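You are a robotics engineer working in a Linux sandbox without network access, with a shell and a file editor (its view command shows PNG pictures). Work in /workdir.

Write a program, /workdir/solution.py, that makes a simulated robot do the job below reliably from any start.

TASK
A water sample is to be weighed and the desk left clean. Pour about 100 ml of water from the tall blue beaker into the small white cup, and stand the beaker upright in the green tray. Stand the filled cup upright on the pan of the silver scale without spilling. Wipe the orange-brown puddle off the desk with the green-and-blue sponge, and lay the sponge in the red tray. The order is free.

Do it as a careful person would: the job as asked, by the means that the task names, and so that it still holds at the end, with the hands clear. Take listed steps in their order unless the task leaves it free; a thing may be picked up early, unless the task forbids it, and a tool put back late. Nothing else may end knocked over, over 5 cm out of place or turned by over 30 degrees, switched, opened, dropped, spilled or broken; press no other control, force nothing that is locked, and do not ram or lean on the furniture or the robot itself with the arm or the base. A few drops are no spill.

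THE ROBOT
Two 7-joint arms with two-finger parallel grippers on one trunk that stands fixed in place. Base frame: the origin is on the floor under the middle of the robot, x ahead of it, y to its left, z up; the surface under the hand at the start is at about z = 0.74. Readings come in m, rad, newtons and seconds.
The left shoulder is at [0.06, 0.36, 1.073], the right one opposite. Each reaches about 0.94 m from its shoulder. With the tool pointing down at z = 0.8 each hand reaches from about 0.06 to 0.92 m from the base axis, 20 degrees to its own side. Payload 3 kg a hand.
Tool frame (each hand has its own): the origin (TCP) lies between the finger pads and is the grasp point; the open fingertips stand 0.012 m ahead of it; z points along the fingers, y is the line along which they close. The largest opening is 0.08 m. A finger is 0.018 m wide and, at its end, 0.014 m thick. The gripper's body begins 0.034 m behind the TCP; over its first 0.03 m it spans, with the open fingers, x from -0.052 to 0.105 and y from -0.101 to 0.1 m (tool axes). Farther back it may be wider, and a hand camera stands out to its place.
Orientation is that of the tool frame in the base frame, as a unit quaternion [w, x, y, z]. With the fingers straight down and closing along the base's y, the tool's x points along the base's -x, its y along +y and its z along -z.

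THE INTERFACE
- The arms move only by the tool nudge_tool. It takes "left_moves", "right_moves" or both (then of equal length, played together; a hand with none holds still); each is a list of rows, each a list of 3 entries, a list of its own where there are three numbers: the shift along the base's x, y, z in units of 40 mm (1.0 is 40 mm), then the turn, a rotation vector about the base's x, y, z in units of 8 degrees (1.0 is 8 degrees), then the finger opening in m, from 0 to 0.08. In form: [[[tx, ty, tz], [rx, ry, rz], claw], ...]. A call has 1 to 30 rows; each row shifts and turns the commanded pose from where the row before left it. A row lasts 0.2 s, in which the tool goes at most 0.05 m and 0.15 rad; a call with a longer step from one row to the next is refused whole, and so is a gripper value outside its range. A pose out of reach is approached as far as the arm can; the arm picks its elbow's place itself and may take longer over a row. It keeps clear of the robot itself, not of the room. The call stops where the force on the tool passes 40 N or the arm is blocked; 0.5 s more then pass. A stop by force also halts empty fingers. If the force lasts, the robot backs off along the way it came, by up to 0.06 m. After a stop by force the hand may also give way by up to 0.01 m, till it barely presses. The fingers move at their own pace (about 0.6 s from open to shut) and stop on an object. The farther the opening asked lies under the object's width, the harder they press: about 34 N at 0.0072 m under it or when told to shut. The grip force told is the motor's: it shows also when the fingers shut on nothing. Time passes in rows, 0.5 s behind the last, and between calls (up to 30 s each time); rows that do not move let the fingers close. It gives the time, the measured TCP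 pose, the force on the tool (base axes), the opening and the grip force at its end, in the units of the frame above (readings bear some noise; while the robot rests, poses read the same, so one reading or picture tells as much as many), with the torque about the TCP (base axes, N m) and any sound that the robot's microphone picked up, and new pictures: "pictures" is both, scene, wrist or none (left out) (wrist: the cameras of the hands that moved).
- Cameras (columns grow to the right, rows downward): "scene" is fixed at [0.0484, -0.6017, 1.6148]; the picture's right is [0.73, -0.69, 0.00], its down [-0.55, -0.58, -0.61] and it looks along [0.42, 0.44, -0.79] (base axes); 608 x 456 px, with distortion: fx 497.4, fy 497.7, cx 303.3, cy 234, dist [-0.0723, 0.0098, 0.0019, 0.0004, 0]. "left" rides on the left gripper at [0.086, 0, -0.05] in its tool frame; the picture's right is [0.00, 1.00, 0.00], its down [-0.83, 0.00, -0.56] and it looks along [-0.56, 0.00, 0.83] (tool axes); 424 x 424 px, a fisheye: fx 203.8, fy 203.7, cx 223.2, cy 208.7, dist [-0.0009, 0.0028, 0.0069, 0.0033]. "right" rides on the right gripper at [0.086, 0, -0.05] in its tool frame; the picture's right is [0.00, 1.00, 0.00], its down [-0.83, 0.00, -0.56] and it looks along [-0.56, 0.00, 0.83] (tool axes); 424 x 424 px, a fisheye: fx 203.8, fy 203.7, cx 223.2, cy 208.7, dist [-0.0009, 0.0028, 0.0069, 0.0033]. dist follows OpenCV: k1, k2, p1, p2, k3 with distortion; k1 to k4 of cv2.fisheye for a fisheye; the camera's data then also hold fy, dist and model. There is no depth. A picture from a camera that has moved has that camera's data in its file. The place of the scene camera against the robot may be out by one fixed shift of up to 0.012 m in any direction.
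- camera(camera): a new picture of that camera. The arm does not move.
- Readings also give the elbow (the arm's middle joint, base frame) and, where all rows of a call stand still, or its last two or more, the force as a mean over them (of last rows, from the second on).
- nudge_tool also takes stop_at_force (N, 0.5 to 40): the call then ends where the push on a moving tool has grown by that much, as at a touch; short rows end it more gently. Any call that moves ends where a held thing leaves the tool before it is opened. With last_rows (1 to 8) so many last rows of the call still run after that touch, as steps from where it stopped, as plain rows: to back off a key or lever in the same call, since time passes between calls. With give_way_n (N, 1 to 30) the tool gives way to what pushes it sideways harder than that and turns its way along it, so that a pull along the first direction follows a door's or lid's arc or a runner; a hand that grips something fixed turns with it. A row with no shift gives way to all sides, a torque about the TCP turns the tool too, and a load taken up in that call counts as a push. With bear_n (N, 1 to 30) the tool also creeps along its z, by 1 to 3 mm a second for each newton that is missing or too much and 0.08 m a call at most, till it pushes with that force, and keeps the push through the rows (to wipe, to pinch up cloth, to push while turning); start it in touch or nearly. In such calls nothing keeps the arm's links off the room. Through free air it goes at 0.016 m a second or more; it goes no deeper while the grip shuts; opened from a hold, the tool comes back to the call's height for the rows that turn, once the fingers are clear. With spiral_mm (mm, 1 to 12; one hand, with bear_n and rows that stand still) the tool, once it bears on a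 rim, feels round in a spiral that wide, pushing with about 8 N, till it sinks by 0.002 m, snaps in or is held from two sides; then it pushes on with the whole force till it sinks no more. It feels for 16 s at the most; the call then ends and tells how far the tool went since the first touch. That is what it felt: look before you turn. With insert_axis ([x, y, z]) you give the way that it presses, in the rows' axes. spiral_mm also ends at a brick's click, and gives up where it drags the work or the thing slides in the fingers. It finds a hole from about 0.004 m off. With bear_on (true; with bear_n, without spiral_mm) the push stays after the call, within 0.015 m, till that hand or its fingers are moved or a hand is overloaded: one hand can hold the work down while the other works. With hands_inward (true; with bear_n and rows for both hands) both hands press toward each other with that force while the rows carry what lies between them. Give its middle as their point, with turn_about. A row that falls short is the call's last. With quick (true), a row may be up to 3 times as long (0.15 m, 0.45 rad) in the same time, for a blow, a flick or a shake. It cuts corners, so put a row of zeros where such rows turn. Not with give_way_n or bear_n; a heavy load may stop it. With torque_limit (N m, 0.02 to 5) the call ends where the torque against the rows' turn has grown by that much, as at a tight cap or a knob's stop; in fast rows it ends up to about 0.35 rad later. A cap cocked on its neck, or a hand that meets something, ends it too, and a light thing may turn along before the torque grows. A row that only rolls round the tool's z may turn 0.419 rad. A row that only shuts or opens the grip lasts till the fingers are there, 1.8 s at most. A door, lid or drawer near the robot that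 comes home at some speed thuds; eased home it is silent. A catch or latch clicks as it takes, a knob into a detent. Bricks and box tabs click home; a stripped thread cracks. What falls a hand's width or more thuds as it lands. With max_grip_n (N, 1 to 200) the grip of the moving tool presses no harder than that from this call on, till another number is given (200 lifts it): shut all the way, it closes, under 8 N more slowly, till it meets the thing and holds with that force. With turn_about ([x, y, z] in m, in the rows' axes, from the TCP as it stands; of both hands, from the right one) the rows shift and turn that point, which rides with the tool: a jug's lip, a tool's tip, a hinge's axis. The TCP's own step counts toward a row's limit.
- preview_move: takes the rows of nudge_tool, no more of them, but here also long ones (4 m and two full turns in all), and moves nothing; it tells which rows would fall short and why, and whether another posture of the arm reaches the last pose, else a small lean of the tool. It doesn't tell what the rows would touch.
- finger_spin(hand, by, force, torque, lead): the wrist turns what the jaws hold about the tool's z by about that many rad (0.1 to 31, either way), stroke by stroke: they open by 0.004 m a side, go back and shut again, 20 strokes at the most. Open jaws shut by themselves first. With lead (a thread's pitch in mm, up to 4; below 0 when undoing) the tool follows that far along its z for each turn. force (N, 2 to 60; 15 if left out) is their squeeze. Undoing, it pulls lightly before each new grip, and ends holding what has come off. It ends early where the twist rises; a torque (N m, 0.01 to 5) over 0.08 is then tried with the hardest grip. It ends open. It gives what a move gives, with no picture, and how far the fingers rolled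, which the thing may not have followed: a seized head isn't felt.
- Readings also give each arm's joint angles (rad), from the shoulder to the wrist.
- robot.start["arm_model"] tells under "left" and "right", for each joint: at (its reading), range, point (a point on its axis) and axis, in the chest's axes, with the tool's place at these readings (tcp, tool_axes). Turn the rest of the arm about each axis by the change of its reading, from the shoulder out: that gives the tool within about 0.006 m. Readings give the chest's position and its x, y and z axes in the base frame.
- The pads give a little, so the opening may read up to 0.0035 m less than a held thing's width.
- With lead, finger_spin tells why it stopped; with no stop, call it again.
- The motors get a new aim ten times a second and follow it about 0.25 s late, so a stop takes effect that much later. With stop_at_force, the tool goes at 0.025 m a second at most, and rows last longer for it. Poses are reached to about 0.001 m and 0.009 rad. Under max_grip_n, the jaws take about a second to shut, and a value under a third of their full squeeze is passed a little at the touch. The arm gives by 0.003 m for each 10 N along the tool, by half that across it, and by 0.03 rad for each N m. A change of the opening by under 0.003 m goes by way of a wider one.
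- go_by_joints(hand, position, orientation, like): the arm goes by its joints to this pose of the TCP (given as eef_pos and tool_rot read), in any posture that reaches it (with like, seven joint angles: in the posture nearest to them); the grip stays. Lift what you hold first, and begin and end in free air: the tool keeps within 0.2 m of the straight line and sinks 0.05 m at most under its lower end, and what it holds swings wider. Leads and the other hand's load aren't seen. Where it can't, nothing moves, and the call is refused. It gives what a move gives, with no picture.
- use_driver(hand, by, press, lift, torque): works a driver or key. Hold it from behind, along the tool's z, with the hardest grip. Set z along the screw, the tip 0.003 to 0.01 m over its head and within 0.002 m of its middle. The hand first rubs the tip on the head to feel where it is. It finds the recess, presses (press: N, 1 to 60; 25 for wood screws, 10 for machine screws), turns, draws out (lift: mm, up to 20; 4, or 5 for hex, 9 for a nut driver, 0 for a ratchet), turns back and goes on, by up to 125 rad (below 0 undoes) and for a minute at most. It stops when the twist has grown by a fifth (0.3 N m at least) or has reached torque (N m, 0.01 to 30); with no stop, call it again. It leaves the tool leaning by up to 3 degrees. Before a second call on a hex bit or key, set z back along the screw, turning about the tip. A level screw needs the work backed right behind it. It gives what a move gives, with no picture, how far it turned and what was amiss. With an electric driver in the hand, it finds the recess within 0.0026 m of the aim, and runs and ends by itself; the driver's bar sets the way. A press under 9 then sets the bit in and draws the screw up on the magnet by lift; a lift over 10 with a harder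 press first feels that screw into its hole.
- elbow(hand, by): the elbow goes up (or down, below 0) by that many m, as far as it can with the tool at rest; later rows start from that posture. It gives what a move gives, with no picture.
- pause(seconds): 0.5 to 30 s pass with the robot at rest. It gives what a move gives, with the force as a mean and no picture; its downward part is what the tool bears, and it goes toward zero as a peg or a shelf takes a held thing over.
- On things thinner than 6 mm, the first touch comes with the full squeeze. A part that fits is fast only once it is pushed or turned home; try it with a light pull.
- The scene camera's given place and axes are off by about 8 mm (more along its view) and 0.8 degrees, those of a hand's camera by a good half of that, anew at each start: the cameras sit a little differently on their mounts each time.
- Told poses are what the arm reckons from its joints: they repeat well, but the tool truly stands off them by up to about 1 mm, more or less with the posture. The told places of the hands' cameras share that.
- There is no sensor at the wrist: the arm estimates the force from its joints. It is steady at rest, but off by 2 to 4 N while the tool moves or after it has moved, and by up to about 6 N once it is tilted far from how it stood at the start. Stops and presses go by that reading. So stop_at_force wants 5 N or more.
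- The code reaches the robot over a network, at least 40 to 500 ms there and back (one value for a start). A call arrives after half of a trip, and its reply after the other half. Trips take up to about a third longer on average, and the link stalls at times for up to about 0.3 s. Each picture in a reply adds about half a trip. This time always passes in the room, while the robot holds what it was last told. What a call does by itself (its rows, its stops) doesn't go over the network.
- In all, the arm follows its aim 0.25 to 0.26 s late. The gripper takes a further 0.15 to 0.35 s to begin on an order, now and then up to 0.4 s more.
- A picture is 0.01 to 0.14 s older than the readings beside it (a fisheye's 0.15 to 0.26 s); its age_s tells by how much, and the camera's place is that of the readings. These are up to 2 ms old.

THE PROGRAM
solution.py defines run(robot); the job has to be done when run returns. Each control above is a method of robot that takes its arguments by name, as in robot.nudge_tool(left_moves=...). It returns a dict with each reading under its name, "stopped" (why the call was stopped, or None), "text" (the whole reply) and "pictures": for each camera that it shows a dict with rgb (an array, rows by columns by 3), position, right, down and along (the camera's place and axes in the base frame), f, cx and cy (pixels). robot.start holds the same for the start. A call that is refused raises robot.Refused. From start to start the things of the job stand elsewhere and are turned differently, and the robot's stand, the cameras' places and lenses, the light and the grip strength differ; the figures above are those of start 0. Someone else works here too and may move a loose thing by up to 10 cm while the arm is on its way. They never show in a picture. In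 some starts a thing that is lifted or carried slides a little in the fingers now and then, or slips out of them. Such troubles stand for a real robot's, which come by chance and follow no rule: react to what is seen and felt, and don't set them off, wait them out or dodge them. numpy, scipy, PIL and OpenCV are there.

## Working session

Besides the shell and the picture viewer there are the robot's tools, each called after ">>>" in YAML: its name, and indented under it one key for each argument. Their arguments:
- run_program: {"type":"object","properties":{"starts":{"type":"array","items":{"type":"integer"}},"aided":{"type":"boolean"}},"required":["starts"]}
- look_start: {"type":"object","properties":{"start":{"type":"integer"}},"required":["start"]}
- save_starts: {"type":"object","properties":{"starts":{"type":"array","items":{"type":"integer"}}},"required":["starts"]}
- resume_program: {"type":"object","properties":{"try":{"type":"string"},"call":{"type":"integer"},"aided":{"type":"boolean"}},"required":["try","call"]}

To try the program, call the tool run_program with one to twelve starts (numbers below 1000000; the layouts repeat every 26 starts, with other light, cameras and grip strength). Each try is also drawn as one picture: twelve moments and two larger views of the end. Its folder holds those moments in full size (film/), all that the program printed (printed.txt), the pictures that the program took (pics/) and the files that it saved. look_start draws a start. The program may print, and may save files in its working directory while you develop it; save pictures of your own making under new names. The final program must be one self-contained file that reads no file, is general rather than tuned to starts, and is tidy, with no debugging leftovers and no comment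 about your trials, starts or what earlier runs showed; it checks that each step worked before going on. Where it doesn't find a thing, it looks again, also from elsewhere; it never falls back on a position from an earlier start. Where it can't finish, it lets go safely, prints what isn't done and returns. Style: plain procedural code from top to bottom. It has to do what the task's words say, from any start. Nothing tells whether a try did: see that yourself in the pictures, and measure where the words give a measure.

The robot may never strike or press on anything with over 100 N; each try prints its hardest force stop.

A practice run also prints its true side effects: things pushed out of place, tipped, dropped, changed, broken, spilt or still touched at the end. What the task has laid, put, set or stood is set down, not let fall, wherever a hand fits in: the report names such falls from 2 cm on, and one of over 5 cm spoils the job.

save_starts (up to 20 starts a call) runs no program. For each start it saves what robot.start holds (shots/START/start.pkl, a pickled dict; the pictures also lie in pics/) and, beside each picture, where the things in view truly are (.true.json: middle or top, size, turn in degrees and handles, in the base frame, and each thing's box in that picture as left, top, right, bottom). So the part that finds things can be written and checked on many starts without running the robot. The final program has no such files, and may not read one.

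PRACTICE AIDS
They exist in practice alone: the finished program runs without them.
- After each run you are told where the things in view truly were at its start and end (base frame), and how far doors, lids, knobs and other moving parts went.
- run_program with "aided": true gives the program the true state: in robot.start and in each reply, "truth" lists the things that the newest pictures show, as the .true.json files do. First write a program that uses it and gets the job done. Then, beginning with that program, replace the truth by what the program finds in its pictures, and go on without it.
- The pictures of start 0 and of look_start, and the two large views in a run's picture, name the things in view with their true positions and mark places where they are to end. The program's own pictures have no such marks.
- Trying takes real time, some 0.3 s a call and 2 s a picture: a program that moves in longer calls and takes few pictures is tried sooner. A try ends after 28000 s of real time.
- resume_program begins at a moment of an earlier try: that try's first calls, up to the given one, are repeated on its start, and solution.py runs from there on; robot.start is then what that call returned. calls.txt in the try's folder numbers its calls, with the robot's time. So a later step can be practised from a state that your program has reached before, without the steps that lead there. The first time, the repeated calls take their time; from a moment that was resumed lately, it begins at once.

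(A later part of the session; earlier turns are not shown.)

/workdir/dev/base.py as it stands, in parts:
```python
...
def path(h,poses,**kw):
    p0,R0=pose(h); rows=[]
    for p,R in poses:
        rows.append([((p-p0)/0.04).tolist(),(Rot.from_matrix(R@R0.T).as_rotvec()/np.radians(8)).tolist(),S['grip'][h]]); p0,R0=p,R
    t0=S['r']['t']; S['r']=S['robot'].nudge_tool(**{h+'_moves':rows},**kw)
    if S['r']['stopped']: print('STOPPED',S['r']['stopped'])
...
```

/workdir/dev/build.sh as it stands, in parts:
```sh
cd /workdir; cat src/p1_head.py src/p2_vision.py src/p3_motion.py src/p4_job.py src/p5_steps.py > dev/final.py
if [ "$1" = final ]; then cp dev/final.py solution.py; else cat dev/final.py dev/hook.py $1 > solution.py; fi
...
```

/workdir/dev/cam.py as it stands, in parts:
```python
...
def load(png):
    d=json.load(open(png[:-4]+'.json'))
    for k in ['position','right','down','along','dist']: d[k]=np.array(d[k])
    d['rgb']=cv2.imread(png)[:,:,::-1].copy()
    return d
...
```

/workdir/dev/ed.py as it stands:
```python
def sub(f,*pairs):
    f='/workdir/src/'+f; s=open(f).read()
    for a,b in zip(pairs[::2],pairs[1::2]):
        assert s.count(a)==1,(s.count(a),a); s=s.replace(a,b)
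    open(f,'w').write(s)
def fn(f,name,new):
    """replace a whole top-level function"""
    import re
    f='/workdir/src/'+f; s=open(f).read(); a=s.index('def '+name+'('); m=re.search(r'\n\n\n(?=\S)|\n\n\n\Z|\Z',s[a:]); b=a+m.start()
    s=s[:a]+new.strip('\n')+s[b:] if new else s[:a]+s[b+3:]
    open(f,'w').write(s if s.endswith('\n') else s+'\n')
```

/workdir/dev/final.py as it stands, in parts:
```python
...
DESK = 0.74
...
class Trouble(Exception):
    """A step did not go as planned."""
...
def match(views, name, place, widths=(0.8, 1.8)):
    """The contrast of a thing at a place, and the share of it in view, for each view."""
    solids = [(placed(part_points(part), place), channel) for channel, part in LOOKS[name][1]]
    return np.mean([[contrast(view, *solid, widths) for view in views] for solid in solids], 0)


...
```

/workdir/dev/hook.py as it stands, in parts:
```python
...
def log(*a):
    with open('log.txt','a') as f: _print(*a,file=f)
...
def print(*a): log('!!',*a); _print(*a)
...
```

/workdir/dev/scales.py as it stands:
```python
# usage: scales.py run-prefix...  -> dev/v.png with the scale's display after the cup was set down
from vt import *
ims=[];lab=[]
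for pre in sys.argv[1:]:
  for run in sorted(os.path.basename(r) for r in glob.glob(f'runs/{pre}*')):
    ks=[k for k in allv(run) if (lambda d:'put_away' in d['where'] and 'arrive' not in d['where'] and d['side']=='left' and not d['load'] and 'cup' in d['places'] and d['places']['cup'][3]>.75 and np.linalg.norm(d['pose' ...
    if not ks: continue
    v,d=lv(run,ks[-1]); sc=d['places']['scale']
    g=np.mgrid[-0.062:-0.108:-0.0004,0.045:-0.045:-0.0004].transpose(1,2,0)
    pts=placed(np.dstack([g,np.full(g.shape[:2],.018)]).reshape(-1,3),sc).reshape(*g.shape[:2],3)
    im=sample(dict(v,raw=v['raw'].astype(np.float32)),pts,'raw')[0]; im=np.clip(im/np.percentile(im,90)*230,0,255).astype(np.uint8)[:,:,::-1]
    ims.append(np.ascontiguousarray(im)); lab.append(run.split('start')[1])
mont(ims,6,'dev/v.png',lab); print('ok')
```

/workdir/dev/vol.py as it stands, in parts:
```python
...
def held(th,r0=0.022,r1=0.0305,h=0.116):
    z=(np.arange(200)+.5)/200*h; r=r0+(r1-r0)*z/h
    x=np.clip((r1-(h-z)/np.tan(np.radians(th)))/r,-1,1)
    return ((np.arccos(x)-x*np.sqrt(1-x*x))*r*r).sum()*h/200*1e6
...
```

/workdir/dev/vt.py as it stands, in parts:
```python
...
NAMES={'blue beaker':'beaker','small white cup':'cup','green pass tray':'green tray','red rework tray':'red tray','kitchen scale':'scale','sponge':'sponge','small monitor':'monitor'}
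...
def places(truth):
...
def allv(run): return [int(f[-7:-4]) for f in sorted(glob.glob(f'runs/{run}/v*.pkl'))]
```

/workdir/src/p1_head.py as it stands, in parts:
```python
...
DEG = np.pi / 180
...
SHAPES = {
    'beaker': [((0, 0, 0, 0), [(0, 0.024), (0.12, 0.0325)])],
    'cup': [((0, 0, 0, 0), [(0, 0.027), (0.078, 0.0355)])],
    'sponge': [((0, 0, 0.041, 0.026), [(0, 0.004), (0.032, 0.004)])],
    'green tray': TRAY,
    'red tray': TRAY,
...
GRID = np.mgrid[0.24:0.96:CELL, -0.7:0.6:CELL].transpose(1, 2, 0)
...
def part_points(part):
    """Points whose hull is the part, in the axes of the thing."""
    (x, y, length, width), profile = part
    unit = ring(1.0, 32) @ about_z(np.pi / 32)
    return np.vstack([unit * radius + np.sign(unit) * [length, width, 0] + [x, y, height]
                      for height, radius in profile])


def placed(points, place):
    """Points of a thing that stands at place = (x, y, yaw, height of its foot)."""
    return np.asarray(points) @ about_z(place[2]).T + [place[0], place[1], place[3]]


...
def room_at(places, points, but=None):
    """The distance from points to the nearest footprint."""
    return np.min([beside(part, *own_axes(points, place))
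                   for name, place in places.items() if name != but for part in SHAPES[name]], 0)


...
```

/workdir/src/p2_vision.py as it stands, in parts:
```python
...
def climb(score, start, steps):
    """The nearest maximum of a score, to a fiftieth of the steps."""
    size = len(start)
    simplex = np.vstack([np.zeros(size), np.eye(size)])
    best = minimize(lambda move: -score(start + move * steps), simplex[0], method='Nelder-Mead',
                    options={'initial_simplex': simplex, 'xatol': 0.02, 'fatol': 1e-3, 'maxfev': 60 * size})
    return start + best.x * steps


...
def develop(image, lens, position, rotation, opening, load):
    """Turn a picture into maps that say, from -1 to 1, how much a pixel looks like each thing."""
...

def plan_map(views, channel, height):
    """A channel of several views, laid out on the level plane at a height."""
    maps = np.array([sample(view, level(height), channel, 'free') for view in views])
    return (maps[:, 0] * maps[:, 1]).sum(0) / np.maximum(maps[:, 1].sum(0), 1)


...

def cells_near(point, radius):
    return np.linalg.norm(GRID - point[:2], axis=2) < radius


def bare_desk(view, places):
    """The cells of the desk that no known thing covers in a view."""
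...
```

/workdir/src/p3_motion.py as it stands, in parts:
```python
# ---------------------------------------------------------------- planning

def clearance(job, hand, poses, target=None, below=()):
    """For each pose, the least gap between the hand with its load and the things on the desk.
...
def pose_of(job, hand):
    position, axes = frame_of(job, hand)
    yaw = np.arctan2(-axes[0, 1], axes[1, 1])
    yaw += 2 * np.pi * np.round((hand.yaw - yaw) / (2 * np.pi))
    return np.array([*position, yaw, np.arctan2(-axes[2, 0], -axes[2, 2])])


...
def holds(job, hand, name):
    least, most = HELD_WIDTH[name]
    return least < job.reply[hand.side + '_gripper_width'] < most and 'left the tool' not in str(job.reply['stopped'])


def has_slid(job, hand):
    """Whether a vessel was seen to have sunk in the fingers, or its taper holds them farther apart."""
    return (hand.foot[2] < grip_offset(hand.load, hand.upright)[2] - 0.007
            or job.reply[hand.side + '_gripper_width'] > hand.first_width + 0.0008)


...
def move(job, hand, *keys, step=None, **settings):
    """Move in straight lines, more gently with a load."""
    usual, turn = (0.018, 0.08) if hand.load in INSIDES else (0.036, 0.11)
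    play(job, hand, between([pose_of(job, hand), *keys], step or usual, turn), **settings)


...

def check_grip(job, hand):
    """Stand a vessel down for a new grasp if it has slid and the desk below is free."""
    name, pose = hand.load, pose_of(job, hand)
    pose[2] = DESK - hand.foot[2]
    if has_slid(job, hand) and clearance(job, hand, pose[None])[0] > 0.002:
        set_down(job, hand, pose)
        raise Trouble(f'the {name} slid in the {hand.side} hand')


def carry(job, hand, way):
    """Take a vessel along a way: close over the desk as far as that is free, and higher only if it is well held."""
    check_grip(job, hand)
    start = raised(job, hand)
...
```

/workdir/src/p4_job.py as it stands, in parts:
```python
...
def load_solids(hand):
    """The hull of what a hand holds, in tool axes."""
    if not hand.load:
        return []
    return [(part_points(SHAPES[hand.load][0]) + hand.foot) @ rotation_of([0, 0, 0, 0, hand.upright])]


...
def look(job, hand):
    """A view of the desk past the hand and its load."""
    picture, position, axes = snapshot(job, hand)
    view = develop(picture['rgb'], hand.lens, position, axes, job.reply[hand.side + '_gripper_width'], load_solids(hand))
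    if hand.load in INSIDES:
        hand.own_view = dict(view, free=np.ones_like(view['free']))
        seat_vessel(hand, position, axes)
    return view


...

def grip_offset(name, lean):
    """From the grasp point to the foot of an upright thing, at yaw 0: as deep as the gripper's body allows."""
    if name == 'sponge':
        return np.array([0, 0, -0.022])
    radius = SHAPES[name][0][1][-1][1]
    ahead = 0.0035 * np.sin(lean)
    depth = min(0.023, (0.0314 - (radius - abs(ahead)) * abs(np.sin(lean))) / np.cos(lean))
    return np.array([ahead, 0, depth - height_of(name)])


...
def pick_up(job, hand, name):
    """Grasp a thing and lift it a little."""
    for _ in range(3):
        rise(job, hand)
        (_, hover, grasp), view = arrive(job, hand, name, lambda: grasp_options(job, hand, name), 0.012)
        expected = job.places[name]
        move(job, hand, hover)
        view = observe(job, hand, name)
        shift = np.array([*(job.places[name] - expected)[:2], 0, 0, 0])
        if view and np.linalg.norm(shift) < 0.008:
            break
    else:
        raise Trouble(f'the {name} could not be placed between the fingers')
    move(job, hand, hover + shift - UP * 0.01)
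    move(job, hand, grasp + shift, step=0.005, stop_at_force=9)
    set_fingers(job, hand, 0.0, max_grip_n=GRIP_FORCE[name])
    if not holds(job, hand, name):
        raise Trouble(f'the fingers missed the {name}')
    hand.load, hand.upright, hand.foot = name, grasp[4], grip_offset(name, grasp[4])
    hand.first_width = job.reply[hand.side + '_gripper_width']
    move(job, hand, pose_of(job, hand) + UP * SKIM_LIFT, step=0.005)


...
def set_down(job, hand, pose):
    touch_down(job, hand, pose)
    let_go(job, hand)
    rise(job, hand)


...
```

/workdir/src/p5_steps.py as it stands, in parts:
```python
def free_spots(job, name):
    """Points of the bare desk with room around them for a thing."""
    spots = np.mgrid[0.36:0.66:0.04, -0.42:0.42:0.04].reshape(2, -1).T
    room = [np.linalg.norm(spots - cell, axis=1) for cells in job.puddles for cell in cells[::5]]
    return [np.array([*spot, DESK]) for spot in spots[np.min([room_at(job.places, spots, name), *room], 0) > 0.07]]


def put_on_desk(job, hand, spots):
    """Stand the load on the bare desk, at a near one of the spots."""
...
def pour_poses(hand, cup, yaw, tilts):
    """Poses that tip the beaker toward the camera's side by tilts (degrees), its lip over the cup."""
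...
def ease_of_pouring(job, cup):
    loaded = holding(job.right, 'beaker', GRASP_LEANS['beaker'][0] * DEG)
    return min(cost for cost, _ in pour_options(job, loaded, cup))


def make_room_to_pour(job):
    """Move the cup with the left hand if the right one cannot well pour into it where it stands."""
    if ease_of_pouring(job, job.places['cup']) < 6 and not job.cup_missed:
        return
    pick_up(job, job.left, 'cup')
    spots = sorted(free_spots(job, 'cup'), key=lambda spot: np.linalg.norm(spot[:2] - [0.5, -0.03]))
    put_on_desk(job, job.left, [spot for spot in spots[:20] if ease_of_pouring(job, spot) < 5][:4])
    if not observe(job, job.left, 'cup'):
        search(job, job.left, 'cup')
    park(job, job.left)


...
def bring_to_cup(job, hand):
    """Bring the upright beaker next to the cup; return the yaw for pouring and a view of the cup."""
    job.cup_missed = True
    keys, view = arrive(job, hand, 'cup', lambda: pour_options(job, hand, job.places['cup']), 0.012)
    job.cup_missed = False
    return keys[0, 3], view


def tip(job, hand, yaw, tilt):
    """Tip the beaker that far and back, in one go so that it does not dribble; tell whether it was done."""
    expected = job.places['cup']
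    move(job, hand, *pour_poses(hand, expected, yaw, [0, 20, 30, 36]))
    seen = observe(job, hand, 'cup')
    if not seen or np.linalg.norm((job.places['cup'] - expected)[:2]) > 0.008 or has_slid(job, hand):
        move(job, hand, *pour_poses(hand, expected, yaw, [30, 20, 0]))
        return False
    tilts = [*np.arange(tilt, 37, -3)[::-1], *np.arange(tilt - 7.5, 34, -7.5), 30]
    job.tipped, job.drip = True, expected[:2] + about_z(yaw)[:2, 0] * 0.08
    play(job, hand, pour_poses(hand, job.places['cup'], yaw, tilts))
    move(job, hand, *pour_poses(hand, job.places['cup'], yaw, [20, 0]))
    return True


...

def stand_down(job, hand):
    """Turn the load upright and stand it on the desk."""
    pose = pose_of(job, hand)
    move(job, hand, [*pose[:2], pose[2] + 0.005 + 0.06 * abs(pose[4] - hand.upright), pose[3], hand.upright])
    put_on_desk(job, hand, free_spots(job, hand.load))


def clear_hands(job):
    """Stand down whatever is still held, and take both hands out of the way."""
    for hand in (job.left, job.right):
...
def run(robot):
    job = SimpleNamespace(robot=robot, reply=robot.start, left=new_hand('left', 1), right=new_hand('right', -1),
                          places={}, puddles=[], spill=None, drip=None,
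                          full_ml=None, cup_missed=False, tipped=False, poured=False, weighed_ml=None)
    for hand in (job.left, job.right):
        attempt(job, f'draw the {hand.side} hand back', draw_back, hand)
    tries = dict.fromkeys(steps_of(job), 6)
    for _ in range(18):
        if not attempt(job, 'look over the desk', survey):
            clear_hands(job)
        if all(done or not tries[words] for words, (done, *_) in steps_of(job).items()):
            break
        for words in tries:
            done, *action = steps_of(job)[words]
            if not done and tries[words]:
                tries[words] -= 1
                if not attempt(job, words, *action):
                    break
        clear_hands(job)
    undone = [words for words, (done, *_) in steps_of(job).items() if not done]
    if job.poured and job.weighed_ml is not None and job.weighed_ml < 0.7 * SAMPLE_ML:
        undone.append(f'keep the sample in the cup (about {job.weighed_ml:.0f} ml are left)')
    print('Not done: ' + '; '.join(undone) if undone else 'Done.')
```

```bash
cd /workdir/src; mkdir -p ../dev/old042; cp *.py ../dev/old042/; cat > /tmp/e.py <<'E'
from ed import *
import re
sub('p5_steps.py',"*np.arange(tilt - 7.5, 34, -7.5), 30]","*np.arange(tilt - 7.5, 30, -7.5), 30]",
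"""    if ease_of_pouring(job, job.places['cup']) < 6 and not job.cup_missed:
        return
""","""    if ease_of_pouring(job, job.places['cup']) < 6 and job.cup_misses < 2:
        return
""",
"    job.cup_missed = True\n","    job.cup_misses += 1\n",
"    job.cup_missed = False\n","    job.cup_misses = 0\n",
"cup_missed=False","cup_misses=0")
sub('p3_motion.py',"hand.first_width + 0.0008","hand.first_width + 0.0005")
fn('p3_motion.py','check_grip','''
def check_grip(job, hand):
    """Stand a vessel down for a new grasp if it has slid and the desk below is free."""
    if not has_slid(job, hand):
        return
    look(job, hand)
    name, pose = hand.load, pose_of(job, hand)
    pose[2] = DESK - hand.foot[2]
    if clearance(job, hand, pose[None])[0] > 0.002:
        set_down(job, hand, pose)
        raise Trouble(f'the {name} slid in the {hand.side} hand')
''')
src=''.join(open(f).read() for f in ('p3_motion.py','p4_job.py','p5_steps.py'))
src=re.sub(r'^# -{20,} .*\n','',src,flags=re.M)
F={re.match(r'def (\w+)',b).group(1):b.strip('\n') for b in re.split(r'\n(?=def )','\n'+src.strip('\n'))[1:]}
S={'p3_motion.py':[('the hand and its load','frame_of pose_of grip_offset holding standing_pose load_solids raised holds has_slid'),
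 ('planning','clearance twist_of strain cost_of yaws_at option ranked routes'),
 ('moving','rows_through nudge stay play move set_fingers rise touch_down let_go set_down'),
 ('taking pictures','snapshot seat_vessel look'),
 ('travelling','reachable check_grip carry travel park')],
 'p4_job.py':[('keeping track of things','survey need observe viewpoints search arrive'),
 ('picking up and putting away','goal_options grasp_options pick_up at_goal put_away free_spots put_on_desk')],
 'p5_steps.py':[('pouring','pour_poses pour_options ease_of_pouring make_room_to_pour beaker_ml poured_ml bring_to_cup tip pour_sample'),
 ('wiping','strokes_over wipe_options wipe wet_patches wipe_desk'),
 ('the job','stow steps_of attempt stand_down clear_hands draw_back new_hand run')]}
for f,secs in S.items():
    out=''
    for title,names in secs:
        out+='\n\n# '+'-'*64+' '+title+'\n\n'+'\n\n\n'.join(F.pop(n) for n in names.split())+'\n'
    open(f,'w').write(out)
assert not F,F.keys()
for f in ('p1_head.py','p2_vision.py'):
    s=open(f).read().strip('\n')+'\n'
    open(f,'w').write(('\n\n' if f.startswith('p2') else '')+s)
E
PYTHONPATH=../dev:$PYTHONPATH python /tmp/e.py; cd ..; sh dev/build.sh; cat > dev/lint.py <<'E'
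import ast,re,builtins
s=open('/workdir/dev/final.py').read(); t=ast.parse(s)
defs={}
for n in t.body:
    if isinstance(n,(ast.FunctionDef,ast.ClassDef)): defs[n.name]=n.lineno
    elif isinstance(n,ast.Assign):
        for x in ast.walk(n.targets[0]):
            if isinstance(x,ast.Name): defs[x.id]=n.lineno
    elif isinstance(n,(ast.Import,ast.ImportFrom)):
        for a in n.names: defs[a.asname or a.name]=n.lineno
used=set()
for n in t.body:
    loc={x.id for x in ast.walk(n) if isinstance(x,ast.Name) and isinstance(x.ctx,ast.Store)}|{a.arg for a in ast.walk(n) if isinstance(a,ast.arg)}|{x.name for x in ast.walk(n) if isinstance(x,(ast.FunctionDef,ast.ExceptHandler)) and x is not n}
    ld={x.id for x in ast.walk(n) if isinstance(x,ast.Name) and isinstance(x.ctx,ast.Load)}
    if isinstance(n,ast.FunctionDef):
        if loc-ld-{'_',None}: print('unused local',n.name,loc-ld-{'_',None})
        if loc&set(defs): print('shadow',n.name,loc&set(defs))
        ld-=loc
    for i in ld:
        used.add(i)
        if i in defs:
            if defs[i]>n.lineno: print('forward',getattr(n,'name',n.lineno),i)
        elif not hasattr(builtins,i) and i not in loc: print('undefined',i)
print('unused',set(defs)-used)
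for k,l in enumerate(s.split('\n'),1):
    if len(l)>120: print('long',k,len(l))
print('blank runs',[s[:m.start()].count('\n')+1 for m in re.finditer(r'\n{4,}',s)])
E
python dev/lint.py
```

```text
1276 solution.py
shadow climb {'move'}
unused local likely_places {'score'}
forward likely_places cells_near
forward locate cells_near
unused {'run'}
long 36 123
long 55 123
long 705 121
blank runs []
```

```bash
cd /workdir; export PYTHONPATH=dev:$PYTHONPATH; sed -n '36p;55p;705p' dev/final.py; cat > /tmp/m.py <<'E'
from vt import *
import json
L={}
for f in glob.glob('shots/*/pics/*.true.json'):
    d=json.load(open(f)); d=d if isinstance(d,list) else d.get('things',d)
    L.setdefault(int(f.split('/')[1])%26,{}).update({NAMES[t['name']]:np.array(t['centre'][:2]) for t in d if t['name'] in NAMES})
n=0
for run in sorted(os.path.basename(r) for r in glob.glob('runs/0*')):
    ks=allv(run)
    if not ks: continue
    s=int(run.split('start')[1]); last={k:v for k,v in L[s%26].items()}; held=set(); out=[]; any_=False
    for k in ks:
        d=pickle.load(open(f'runs/{run}/v{k:03d}.pkl','rb'))
        if not d.get('truth'): continue
        any_=True
        if d['load']: held.add(d['load'])
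        for t in d['truth']:
            m=NAMES.get(t['name'])
            if m and m in last and m not in held:
                e=np.array(t['centre'][:2])-last[m]
                if np.linalg.norm(e)>.008: out.append((k,round(d['t']),d['where'][-28:],m,np.round(e*1000).tolist())); last[m]=last[m]+e
    n+=any_
    if out: print(run,out[:3])
print(n)
E
python /tmp/m.py
```

```text
                [('black', SHAPES['monitor'][0]), ('black', ((0.018, 0, 0.01, 0.254), [(0.115, 0.003), (0.055, 0.003)]))]),
                   for y, z in ((0, 0.012), (0.014, 0.01), (0, -0.008), (0.014, -0.034), (0.032, -0.02), (0.032, -0.034))])
    view = develop(picture['rgb'], hand.lens, position, axes, job.reply[hand.side + '_gripper_width'], load_solids(hand))
017_start40 [(53, 413, 'stow>put_away>observe', 'red tray', [-8.0, 1.0])]
018_start43 [(26, 242, 'survey>survey', 'red tray', [-6.0, -34.0])]
018_start50 [(9, 62, 'le>make_room_to_pour>observe', 'cup', [-187.0, -17.0])]
021_start53 [(18, 148, 'survey>survey', 'cup', [35.0, 51.0])]
021_start54 [(26, 168, 'le>make_room_to_pour>observe', 'cup', [-92.0, -96.0])]
025_start70 [(23, 196, 'survey>survey', 'sponge', [5.0, -18.0])]
025_start72 [(17, 143, 'survey>survey', 'cup', [23.0, 80.0])]
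036_start81 [(19, 147, 'survey>survey', 'cup', [76.0, 41.0]), (19, 147, 'survey>survey', 'scale', [4.0, 13.0])]
040_start72 [(17, 152, 'survey>survey', 'cup', [154.0, 174.0])]
040_start87 [(17, 161, 'survey>survey', 'cup', [41.0, 189.0])]
042_start72 [(18, 163, 'le>make_room_to_pour>observe', 'cup', [54.0, 43.0])]
042_start92 [(14, 86, 'own>put_on_desk>travel>carry', 'cup', [6.0, -6.0]), (15, 105, 'survey>survey', 'cup', [-6.0, 6.0])]
042_start93 [(18, 160, 'survey>survey', 'cup', [60.0, 141.0])]
042_start97 [(14, 85, 'own>put_on_desk>travel>carry', 'cup', [6.0, -7.0]), (15, 104, 'survey>survey', 'cup', [-6.0, 7.0])]
63
```

```bash
cd /workdir/src; cat > /tmp/e.py <<'E'
from ed import *
sub('p1_head.py',"""                [('black', SHAPES['monitor'][0]), ('black', ((0.018, 0, 0.01, 0.254), [(0.115, 0.003), (0.055, 0.003)]))]),
""","""                [('black', SHAPES['monitor'][0]),
                 ('black', ((0.018, 0, 0.01, 0.254), [(0.115, 0.003), (0.055, 0.003)]))]),
""","""                   for y, z in ((0, 0.012), (0.014, 0.01), (0, -0.008), (0.014, -0.034), (0.032, -0.02), (0.032, -0.034))])
""","""                   for y, z in ((0, 0.012), (0.014, 0.01), (0, -0.008),
                                (0.014, -0.034), (0.032, -0.02), (0.032, -0.034))])
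""")
sub('p3_motion.py',"""    view = develop(picture['rgb'], hand.lens, position, axes, job.reply[hand.side + '_gripper_width'], load_solids(hand))
""","""    view = develop(picture['rgb'], hand.lens, position, axes, width_of(job, hand), load_solids(hand))
""","""    return least < job.reply[hand.side + '_gripper_width'] < most""","""    return least < width_of(job, hand) < most""",
"""            or job.reply[hand.side + '_gripper_width'] > hand.first_width""","""            or width_of(job, hand) > hand.first_width""",
"""    width = job.reply[hand.side + '_gripper_width']
""","""    width = width_of(job, hand)
""","""def grip_offset(name, lean):""","""def width_of(job, hand):
    return job.reply[hand.side + '_gripper_width']


def grip_offset(name, lean):""")
sub('p4_job.py',"hand.first_width = job.reply[hand.side + '_gripper_width']","hand.first_width = width_of(job, hand)")
sub('p2_vision.py',"lambda move: -score(start + move * steps)","lambda change: -score(start + change * steps)",
"""def cells_near(point, radius):
    return np.linalg.norm(GRID - point[:2], axis=2) < radius


""","","""def plan_map(views""","""def cells_near(point, radius):
    return np.linalg.norm(GRID - point[:2], axis=2) < radius


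def plan_map(views""")
fn('p5_steps.py','stand_down','''
def stand_down(job, hand):
    """Stand the load on the desk; a tipped beaker first goes back the way it came."""
    *_, yaw, lean = pose_of(job, hand)
    tilt = (lean - hand.upright) / DEG
    if hand.load == 'beaker' and tilt > 3:
        move(job, hand, *pour_poses(hand, job.places['cup'], yaw, [*np.arange(tilt, 0, -10), 0]))
    put_on_desk(job, hand, free_spots(job, hand.load))
''')
E
PYTHONPATH=../dev:$PYTHONPATH python /tmp/e.py; cd ..; cat > dev/shift.py <<'E'

# ---- development: pretend that one thing stood elsewhere at the first survey
_survey2=survey; _shifted=[]
def survey(job):
    _survey2(job)
    if _shifted: return
    _shifted.append(1)
    rng=np.random.default_rng(int(abs(job.places['beaker'][0]*1e6)))
    key=round(float(job.places['beaker'][0]),2)
    import os
    k=int(os.getcwd().split('start')[-1]) if 'start' in os.getcwd() else int(rng.integers(6))
    name=['beaker','cup','sponge','green tray','red tray','scale'][k%6]
    for _ in range(300):
        a=rng.uniform(0,6.28); p=job.places[name]+np.array([np.cos(a),np.sin(a),0,0])*rng.uniform(.05,.1)
        pts=placed(part_points(SHAPES[name][0]),p)
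        if room_at(job.places,pts,name).min()>.02 and pts[:,0].min()>.29 and pts[:,0].max()<.9:
            log('SHIFT',os.getcwd(),name,np.round(p-job.places[name],3)); job.places[name]=p; break
E
sh dev/build.sh dev/shift.py; python dev/lint.py
```

```text
1301 solution.py
unused local likely_places {'score'}
unused {'run'}
blank runs []
```

>>> run_program:
  starts: [105,106,107,108,109,110,111,112,113,114,115,116]
  aided: true

```text
start 105: the program ran to its end; ended at 282 s after 156 calls; force stops 0; side effects: none; picture: runs/043_start105/film.png
truly, at the start (base frame, m): blue beaker middle [0.628, -0.303, 0.8], turned -153.0 degrees; small white cup middle [0.601, 0.031, 0.779], turned 36.0 degrees; green pass tray middle [0.401, -0.47, 0.752], turned -93.0 degrees; kitchen scale pan top [0.67, 0.22, 0.758], turned -90.0 degrees; sponge middle [0.426, 0.243, 0.756]; red rework tray middle [0.752, -0.01, 0.752], turned 90.0 degrees; small monitor middle [0.761, -0.354, 0.932], turned 90.0 degrees; kitchen scale tare button middle [0.566, 0.165, 0.759], slid to -0.0 (shut 0.0, open 0.002); kitchen scale middle [0.652, 0.22, 0.749], turned -90.0 degrees
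truly, at the end (base frame, m): blue beaker middle [0.403, -0.47, 0.804], turned 137.0 degrees; small white cup middle [0.668, 0.22, 0.797], turned 38.0 degrees; green pass tray middle [0.401, -0.47, 0.752], turned -93.0 degrees; kitchen scale pan top [0.67, 0.22, 0.758], turned -90.0 degrees; sponge middle [0.754, 0.02, 0.76]; red rework tray middle [0.752, -0.01, 0.752], turned 90.0 degrees
truly, parts that move: kitchen scale tare button slides from 0 (shut) to 2 (open) mm: -0 at the start, -0 to -0 on the way, -0 at the end
Done.

start 106: the program ran to its end; ended at 259 s after 152 calls; force stops 0; side effects: none; picture: runs/043_start106/film.png
truly, at the start (base frame, m): blue beaker middle [0.471, -0.195, 0.8], turned -82.0 degrees; small white cup middle [0.613, 0.076, 0.779], turned 0.0 degrees; green pass tray middle [0.461, -0.447, 0.752], turned -52.0 degrees; kitchen scale pan top [0.702, 0.27, 0.758], turned -90.0 degrees; sponge middle [0.332, 0.373, 0.756]; red rework tray middle [0.784, 0.04, 0.752], turned 90.0 degrees; small monitor middle [0.794, -0.304, 0.932], turned 90.0 degrees; kitchen scale tare button middle [0.598, 0.215, 0.759], slid to -0.0 (shut 0.0, open 0.002); kitchen scale middle [0.684, 0.27, 0.749], turned -90.0 degrees
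truly, at the end (base frame, m): blue beaker middle [0.462, -0.447, 0.804], turned -8.0 degrees; small white cup middle [0.703, 0.271, 0.797], turned 5.0 degrees; green pass tray middle [0.461, -0.447, 0.752], turned -52.0 degrees; kitchen scale pan top [0.702, 0.27, 0.758], turned -90.0 degrees; sponge middle [0.782, 0.07, 0.76]; red rework tray middle [0.784, 0.04, 0.752], turned 90.0 degrees
truly, parts that move: kitchen scale tare button slides from 0 (shut) to 2 (open) mm: -0 at the start, -0 to -0 on the way, -0 at the end
Done.

start 107: the program ran to its end; ended at 219 s after 146 calls; force stops 0; side effects: none; picture: runs/043_start107/film.png
truly, at the start (base frame, m): blue beaker middle [0.503, -0.004, 0.8], turned 160.0 degrees; small white cup middle [0.469, 0.141, 0.779], turned -158.0 degrees; green pass tray middle [0.397, -0.304, 0.752], turned 50.0 degrees; kitchen scale pan top [0.568, 0.308, 0.758], turned -90.0 degrees; sponge middle [0.367, 0.268, 0.756]; red rework tray middle [0.65, 0.078, 0.752], turned 90.0 degrees; small monitor middle [0.659, -0.266, 0.932], turned 90.0 degrees; kitchen scale middle [0.55, 0.308, 0.749], turned -90.0 degrees; kitchen scale tare button middle [0.464, 0.253, 0.759], slid to -0.0 (shut 0.0, open 0.002); guide rail middle [0.778, -0.061, 0.751], turned 98.0 degrees; wire spool middle [0.798, 0.084, 0.755], turned 90.0 degrees
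truly, at the end (base frame, m): blue beaker middle [0.398, -0.304, 0.804], turned 161.0 degrees; small white cup middle [0.565, 0.309, 0.797], turned -151.0 degrees; green pass tray middle [0.397, -0.304, 0.752], turned 50.0 degrees; kitchen scale pan top [0.568, 0.308, 0.758], turned -90.0 degrees; sponge middle [0.651, 0.112, 0.76]; red rework tray middle [0.65, 0.078, 0.752], turned 90.0 degrees; small monitor middle [0.659, -0.266, 0.932], turned 90.0 degrees; kitchen scale tare button middle [0.464, 0.253, 0.759], slid to -0.0 (shut 0.0, open 0.002); kitchen scale middle [0.55, 0.308, 0.749], turned -90.0 degrees
truly, parts that move: kitchen scale tare button slides from 0 (shut) to 2 (open) mm: -0 at the start, -0 to -0 on the way, -0 at the end
Done.

start 108: the program ran to its end; ended at 282 s after 150 calls; force stops 0; side effects: none; picture: runs/043_start108/film.png
truly, at the start (base frame, m): blue beaker middle [0.401, -0.18, 0.8], turned -75.0 degrees; small white cup middle [0.543, -0.088, 0.779], turned -107.0 degrees; green pass tray middle [0.539, -0.41, 0.752], turned 145.0 degrees; kitchen scale pan top [0.663, 0.17, 0.758], turned -90.0 degrees; sponge middle [0.421, 0.078, 0.756]; red rework tray middle [0.745, -0.06, 0.752], turned 90.0 degrees; small monitor middle [0.755, -0.404, 0.932], turned 90.0 degrees; kitchen scale tare button middle [0.559, 0.115, 0.759], slid to -0.0 (shut 0.0, open 0.002); kitchen scale middle [0.645, 0.17, 0.749], turned -90.0 degrees
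truly, at the end (base frame, m): blue beaker middle [0.539, -0.409, 0.804], turned 55.0 degrees; small white cup middle [0.662, 0.17, 0.797], turned -111.0 degrees; green pass tray middle [0.539, -0.41, 0.752], turned 145.0 degrees; kitchen scale pan top [0.663, 0.17, 0.758], turned -90.0 degrees; sponge middle [0.747, -0.029, 0.76]; red rework tray middle [0.745, -0.06, 0.752], turned 90.0 degrees; small monitor middle [0.755, -0.404, 0.932], turned 90.0 degrees
truly, parts that move: kitchen scale tare button slides from 0 (shut) to 2 (open) mm: -0 at the start, -0 to -0 on the way, -0 at the end
Done.

start 109: the program ran to its end; ended at 240 s after 151 calls; force stops 0; side effects: none; picture: runs/043_start109/film.png
truly, at the start (base frame, m): blue beaker middle [0.575, -0.23, 0.8], turned 37.0 degrees; small white cup middle [0.398, -0.139, 0.779], turned 81.0 degrees; green pass tray middle [0.402, -0.331, 0.752], turned -168.0 degrees; kitchen scale pan top [0.619, 0.22, 0.758], turned -90.0 degrees; sponge middle [0.52, 0.001, 0.756]; red rework tray middle [0.701, -0.01, 0.752], turned 90.0 degrees; small monitor middle [0.711, -0.354, 0.932], turned 90.0 degrees; kitchen scale middle [0.601, 0.22, 0.749], turned -90.0 degrees; kitchen scale tare button middle [0.515, 0.165, 0.759], slid to -0.0 (shut 0.0, open 0.002); wire spool middle [0.85, -0.004, 0.755], turned 90.0 degrees
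truly, at the end (base frame, m): blue beaker middle [0.404, -0.33, 0.804], turned -17.0 degrees; small white cup middle [0.617, 0.219, 0.797], turned 77.0 degrees; green pass tray middle [0.402, -0.331, 0.752], turned -168.0 degrees; kitchen scale pan top [0.619, 0.22, 0.758], turned -90.0 degrees; sponge middle [0.7, 0.022, 0.76]; red rework tray middle [0.701, -0.01, 0.752], turned 90.0 degrees; small monitor middle [0.711, -0.354, 0.932], turned 90.0 degrees
truly, parts that move: kitchen scale tare button slides from 0 (shut) to 2 (open) mm: -0 at the start, -0 to -0 on the way, -0 at the end
Done.

start 110: the program ran to its end; ended at 266 s after 150 calls; force stops 0; side effects: none; picture: runs/043_start110/film.png
truly, at the start (base frame, m): blue beaker middle [0.552, -0.158, 0.8], turned -148.0 degrees; small white cup middle [0.394, -0.198, 0.779], turned -38.0 degrees; green pass tray middle [0.418, -0.402, 0.752], turned 139.0 degrees; kitchen scale pan top [0.607, 0.22, 0.758], turned -90.0 degrees; sponge middle [0.403, 0.271, 0.756]; red rework tray middle [0.689, -0.01, 0.752], turned 90.0 degrees; kitchen scale tare button middle [0.503, 0.165, 0.759], slid to -0.0 (shut 0.0, open 0.002); kitchen scale middle [0.589, 0.22, 0.749], turned -90.0 degrees; small monitor middle [0.698, -0.354, 0.932], turned 90.0 degrees; wire spool middle [0.837, -0.004, 0.755], turned 90.0 degrees
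truly, at the end (base frame, m): blue beaker middle [0.42, -0.401, 0.804], turned 168.0 degrees; small white cup middle [0.605, 0.222, 0.797], turned -38.0 degrees; green pass tray middle [0.418, -0.402, 0.752], turned 139.0 degrees; kitchen scale pan top [0.607, 0.22, 0.758], turned -90.0 degrees; sponge middle [0.69, 0.025, 0.76]; red rework tray middle [0.689, -0.01, 0.752], turned 90.0 degrees; small monitor middle [0.698, -0.354, 0.932], turned 90.0 degrees
truly, parts that move: kitchen scale tare button slides from 0 (shut) to 2 (open) mm: -0 at the start, -0 to -0 on the way, -0 at the end
Done.

start 111: the program ran to its end; ended at 231 s after 153 calls; force stops 0; side effects: none; picture: runs/043_start111/film.png
truly, at the start (base frame, m): blue beaker middle [0.533, -0.207, 0.8], turned 177.0 degrees; small white cup middle [0.526, -0.06, 0.779], turned 52.0 degrees; green pass tray middle [0.376, -0.559, 0.752], turned -150.0 degrees; kitchen scale pan top [0.632, 0.17, 0.758], turned -90.0 degrees; sponge middle [0.376, 0.084, 0.756]; red rework tray middle [0.714, -0.06, 0.752], turned 90.0 degrees; small monitor middle [0.723, -0.404, 0.932], turned 90.0 degrees; kitchen scale tare button middle [0.528, 0.115, 0.759], slid to -0.0 (shut 0.0, open 0.002)
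truly, at the end (base frame, m): blue beaker middle [0.376, -0.559, 0.804], turned 172.0 degrees; small white cup middle [0.631, 0.17, 0.797], turned 46.0 degrees; green pass tray middle [0.376, -0.559, 0.752], turned -149.0 degrees; kitchen scale pan top [0.632, 0.17, 0.758], turned -90.0 degrees; sponge middle [0.712, -0.029, 0.76]; red rework tray middle [0.714, -0.06, 0.752], turned 90.0 degrees; small monitor middle [0.723, -0.404, 0.932], turned 90.0 degrees
truly, parts that move: kitchen scale tare button slides from 0 (shut) to 2 (open) mm: -0 at the start, -0 to -0 on the way, -0 at the end
Done.

start 112: the program ran to its end; ended at 261 s after 145 calls; force stops 0; side effects: none; picture: runs/043_start112/film.png
truly, at the start (base frame, m): blue beaker middle [0.521, -0.137, 0.8], turned 154.0 degrees; small white cup middle [0.556, 0.076, 0.779], turned -180.0 degrees; green pass tray middle [0.358, -0.249, 0.752], turned -110.0 degrees; kitchen scale pan top [0.612, 0.22, 0.758], turned -90.0 degrees; sponge middle [0.306, 0.167, 0.756]; red rework tray middle [0.694, -0.01, 0.752], turned 90.0 degrees; small monitor middle [0.703, -0.354, 0.932], turned 90.0 degrees; kitchen scale tare button middle [0.508, 0.165, 0.759], slid to -0.0 (shut 0.0, open 0.002); kitchen scale middle [0.594, 0.22, 0.749], turned -90.0 degrees; guide rail middle [0.821, -0.149, 0.751], turned 98.0 degrees
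truly, at the end (base frame, m): blue beaker middle [0.356, -0.249, 0.804], turned -179.0 degrees; small white cup middle [0.611, 0.221, 0.797], turned -179.0 degrees; green pass tray middle [0.358, -0.249, 0.752], turned -110.0 degrees; kitchen scale pan top [0.612, 0.22, 0.758], turned -90.0 degrees; sponge middle [0.696, 0.025, 0.76]; red rework tray middle [0.694, -0.01, 0.752], turned 90.0 degrees; small monitor middle [0.703, -0.354, 0.932], turned 90.0 degrees
truly, parts that move: kitchen scale tare button slides from 0 (shut) to 2 (open) mm: -0 at the start, -0 to -0 on the way, -0 at the end
Done.

start 113: the program ran to its end; ended at 370 s after 190 calls; force stops 0; side effects: none; picture: runs/043_start113/film.png
truly, at the start (base frame, m): blue beaker middle [0.491, -0.245, 0.8], turned -8.0 degrees; small white cup middle [0.49, -0.121, 0.779], turned -81.0 degrees; green pass tray middle [0.403, -0.407, 0.752], turned -159.0 degrees; kitchen scale pan top [0.568, 0.208, 0.758], turned -90.0 degrees; sponge middle [0.367, 0.127, 0.756]; red rework tray middle [0.776, 0.162, 0.752], turned 92.0 degrees; small monitor middle [0.659, -0.366, 0.932], turned 90.0 degrees; kitchen scale middle [0.55, 0.208, 0.749], turned -90.0 degrees; kitchen scale tare button middle [0.464, 0.153, 0.759], slid to -0.0 (shut 0.0, open 0.002); guide rail middle [0.778, -0.161, 0.751], turned 98.0 degrees
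truly, at the end (base frame, m): blue beaker middle [0.402, -0.407, 0.804], turned -27.0 degrees; small white cup middle [0.567, 0.208, 0.797], turned -79.0 degrees; green pass tray middle [0.403, -0.407, 0.752], turned -159.0 degrees; kitchen scale pan top [0.568, 0.208, 0.758], turned -90.0 degrees; sponge middle [0.777, 0.196, 0.76]; red rework tray middle [0.776, 0.162, 0.752], turned 92.0 degrees; small monitor middle [0.659, -0.366, 0.932], turned 90.0 degrees
truly, parts that move: kitchen scale tare button slides from 0 (shut) to 2 (open) mm: -0 at the start, -0 to -0 on the way, -0 at the end
Trying to stand the cup on the scale: the cup slid in the left hand
Done.

start 114: the program ran to its end; ended at 264 s after 151 calls; force stops 0; side effects: none; picture: runs/043_start114/film.png
truly, at the start (base frame, m): blue beaker middle [0.558, -0.372, 0.8], turned -62.0 degrees; small white cup middle [0.594, -0.203, 0.779], turned 116.0 degrees; green pass tray middle [0.364, -0.431, 0.752], turned 74.0 degrees; kitchen scale pan top [0.652, 0.22, 0.758], turned -90.0 degrees; sponge middle [0.485, -0.053, 0.756]; red rework tray middle [0.703, 0.03, 0.752], turned -177.0 degrees; kitchen scale tare button middle [0.548, 0.165, 0.759], slid to -0.0 (shut 0.0, open 0.002); small monitor middle [0.744, -0.354, 0.932], turned 90.0 degrees; kitchen scale middle [0.634, 0.22, 0.749], turned -90.0 degrees
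truly, at the end (base frame, m): blue beaker middle [0.366, -0.431, 0.804], turned 46.0 degrees; small white cup middle [0.65, 0.221, 0.797], turned 118.0 degrees; green pass tray middle [0.364, -0.431, 0.752], turned 74.0 degrees; kitchen scale pan top [0.652, 0.22, 0.758], turned -90.0 degrees; sponge middle [0.705, 0.029, 0.76]; red rework tray middle [0.703, 0.03, 0.752], turned -177.0 degrees; small monitor middle [0.744, -0.354, 0.932], turned 90.0 degrees
truly, parts that move: kitchen scale tare button slides from 0 (shut) to 2 (open) mm: -0 at the start, -0 to -0 on the way, -0 at the end
Done.

start 115: the program ran to its end; ended at 361 s after 196 calls; force stops 0; side effects: none; picture: runs/043_start115/film.png
truly, at the start (base frame, m): blue beaker middle [0.474, -0.005, 0.8], turned -71.0 degrees; small white cup middle [0.476, -0.108, 0.779], turned -26.0 degrees; green pass tray middle [0.32, -0.498, 0.752], turned -22.0 degrees; kitchen scale pan top [0.568, 0.208, 0.758], turned -90.0 degrees; sponge middle [0.355, 0.154, 0.756]; red rework tray middle [0.643, 0.026, 0.752], turned -3.0 degrees; small monitor middle [0.659, -0.366, 0.932], turned 90.0 degrees; kitchen scale tare button middle [0.464, 0.153, 0.759], slid to -0.0 (shut 0.0, open 0.002); kitchen scale middle [0.55, 0.208, 0.749], turned -90.0 degrees; guide rail middle [0.778, -0.161, 0.751], turned 98.0 degrees
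truly, at the end (base frame, m): blue beaker middle [0.32, -0.498, 0.804], turned -38.0 degrees; small white cup middle [0.565, 0.209, 0.797], turned -25.0 degrees; green pass tray middle [0.32, -0.498, 0.752], turned -22.0 degrees; kitchen scale pan top [0.568, 0.208, 0.758], turned -90.0 degrees; sponge middle [0.613, 0.03, 0.76]; red rework tray middle [0.643, 0.026, 0.752], turned -3.0 degrees; small monitor middle [0.659, -0.366, 0.932], turned 90.0 degrees
truly, parts that move: kitchen scale tare button slides from 0 (shut) to 2 (open) mm: -0 at the start, -0 to -0 on the way, -0 at the end
Trying to stand the beaker in the green tray: the beaker slid in the right hand
Done.

start 116: the program ran to its end; ended at 318 s after 193 calls; force stops 0; side effects: none; picture: runs/043_start116/film.png
truly, at the start (base frame, m): blue beaker middle [0.663, -0.148, 0.8], turned -168.0 degrees; small white cup middle [0.55, 0.177, 0.779], turned 166.0 degrees; green pass tray middle [0.387, -0.455, 0.752], turned 125.0 degrees; kitchen scale pan top [0.759, 0.22, 0.758], turned -90.0 degrees; sponge middle [0.398, 0.237, 0.756]; red rework tray middle [0.841, -0.01, 0.752], turned 90.0 degrees; small monitor middle [0.85, -0.354, 0.932], turned 90.0 degrees; kitchen scale tare button middle [0.655, 0.165, 0.759], slid to -0.0 (shut 0.0, open 0.002); kitchen scale middle [0.741, 0.22, 0.749], turned -90.0 degrees
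truly, at the end (base frame, m): blue beaker middle [0.385, -0.457, 0.804], turned -174.0 degrees; small white cup middle [0.76, 0.219, 0.797], turned 160.0 degrees; green pass tray middle [0.387, -0.455, 0.752], turned 125.0 degrees; kitchen scale pan top [0.759, 0.22, 0.758], turned -90.0 degrees; sponge middle [0.84, 0.024, 0.76]; red rework tray middle [0.841, -0.01, 0.752], turned 90.0 degrees
truly, parts that move: kitchen scale tare button slides from 0 (shut) to 2 (open) mm: -0 at the start, -0 to -0 on the way, -0 at the end
Trying to pour the sample: the beaker slid in the right hand
Done.
```

```bash
cd /workdir; export PYTHONPATH=dev:$PYTHONPATH; python dev/scales.py 043; for d in runs/043*; do echo == $d; grep -E "SHIFT|NOT SEEN|moved \{'|!! T|SLID|TIP|ML .* cup|unreach|missing \['" $d/log.txt | sed -E 's/pose \[[^]]*\]//' | cut -c1-170; done
```

```text
ok
== runs/043_start105
SHIFT /workdir/runs/043_start105 green tray [ 0.002 -0.054  0.     0.   ]
    TIP 111 82.3
    ML v14 cup 99
  t108 v16 stow>put_away>arrive green tray SEEN err [ 1.8 -0.2]  moved {'green tray': [-0.0, 56.0]}
    ML v24 cup 99
== runs/043_start106
SHIFT /workdir/runs/043_start106 red tray [ 0.031 -0.071  0.     0.   ]
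  t70 v11 pour_sample>bring_to_cup>arrive cup SEEN err [ 0.3 -0.6]  moved {'red tray': [-30.0, 71.0]}
    TIP 118 82.3
    ML v14 cup 101
    ML v22 cup 101
  t191 SLID sponge wipe_desk>wipe>move [-2.3 -1.9  0.3] tilt None top 18 lean 0 w 0.0241
  t210 SLID sponge stow>put_away>set_down>touch_down>move [-6.2  0.9  7.1] tilt None top 20 lean 0 w 0.0234
== runs/043_start107
SHIFT /workdir/runs/043_start107 scale [0.02  0.074 0.    0.   ]
  t56 v10 pour_sample>bring_to_cup>arrive cup SEEN err [ 0.5 -1.3]  moved {'scale': [-20.0, -71.0]}
    TIP 161 82.3
    ML v12 cup 102
    ML v20 cup 104
== runs/043_start108
SHIFT /workdir/runs/043_start108 beaker [-0.016  0.05   0.     0.   ]
  t51 v7 pour_sample>pick_up>arrive beaker SEEN err [0.1 0. ]  moved {'beaker': [17.0, -47.0]}
    TIP 124 82.3
    ML v13 cup 99
    ML v21 cup 101
== runs/043_start109
SHIFT /workdir/runs/043_start109 cup [-0.073  0.035  0.     0.   ]
  t61 v10 pour_sample>bring_to_cup>arrive cup SEEN err [ 1.5 -0.4]  moved {'cup': [74.0, -33.0]}
    TIP 118 82.3
    ML v13 cup 101
    ML v21 cup 104
== runs/043_start110
SHIFT /workdir/runs/043_start110 sponge [-0.048  0.081  0.     0.   ]
    TIP 116 82.3
    ML v12 cup 98
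    ML v20 cup 102
  t162 v22 wipe_desk>pick_up>arrive sponge SEEN err [-0.7  1.5]  moved {'sponge': [46.0, -82.0]}
== runs/043_start111
SHIFT /workdir/runs/043_start111 green tray [0.065 0.034 0.    0.   ]
    TIP 123 82.3
    ML v12 cup 101
  t82 v14 stow>put_away>arrive green tray SEEN err [0.9 0.1]  moved {'green tray': [-63.0, -33.0]}
    ML v22 cup 101
== runs/043_start112
SHIFT /workdir/runs/043_start112 red tray [ 0.026 -0.061  0.     0.   ]
  t71 v10 pour_sample>bring_to_cup>arrive cup SEEN err [ 1.7 -1.2]  moved {'red tray': [-23.0, 59.0]}
    TIP 161 82.3
    ML v12 cup 98
    ML v20 cup 95
== runs/043_start113
SHIFT /workdir/runs/043_start113 scale [-0.026 -0.056  0.     0.   ]
    TIP 109 82.3
    ML v12 cup 101
!! Trying to stand the cup on the scale: the cup slid in the left hand
    ML v29 cup 104
== runs/043_start114
SHIFT /workdir/runs/043_start114 beaker [-0.019 -0.073  0.     0.   ]
  t47 v7 pour_sample>pick_up>arrive beaker SEEN err [0.  0.1]  moved {'beaker': [16.0, 72.0]}
    TIP 91 82.3
    ML v13 cup 99
    ML v21 cup 99
== runs/043_start115
SHIFT /workdir/runs/043_start115 cup [-0.002 -0.05   0.     0.   ]
  t75 v10 pour_sample>bring_to_cup>arrive cup SEEN err [ 2.9 -3.6]  moved {'cup': [7.0, 45.0]}
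  t82 v12 pour_sample>bring_to_cup>arrive cup SEEN err [ 1.4 -1.3]  moved {'cup': [-3.0, 5.0]}
    TIP 115 82.3
    ML v14 cup 99
  t105 SLID beaker stow>put_away>arrive>travel>carry>move [-30.9   0.   43.6] tilt 0 top -800 lean 0 w 0.0651
!! Trying to stand the beaker in the green tray: the beaker slid in the right hand
    ML v31 cup 99
== runs/043_start116
SHIFT /workdir/runs/043_start116 sponge [-0.002 -0.055  0.     0.   ]
  t60 SLID beaker pour_sample>bring_to_cup>arrive>travel>carry>move [-28.7  -3.1  46. ] tilt 2 top -801 lean 0 w 0.0641
!! Trying to pour the sample: the beaker slid in the right hand
  t130 v20 pour_sample>bring_to_cup>arrive cup SEEN err [-2.7  0.5]  moved {'cup': [-6.0, 1.0]}
    TIP -48 82.3
    ML v22 cup 104
    ML v30 cup 104
```

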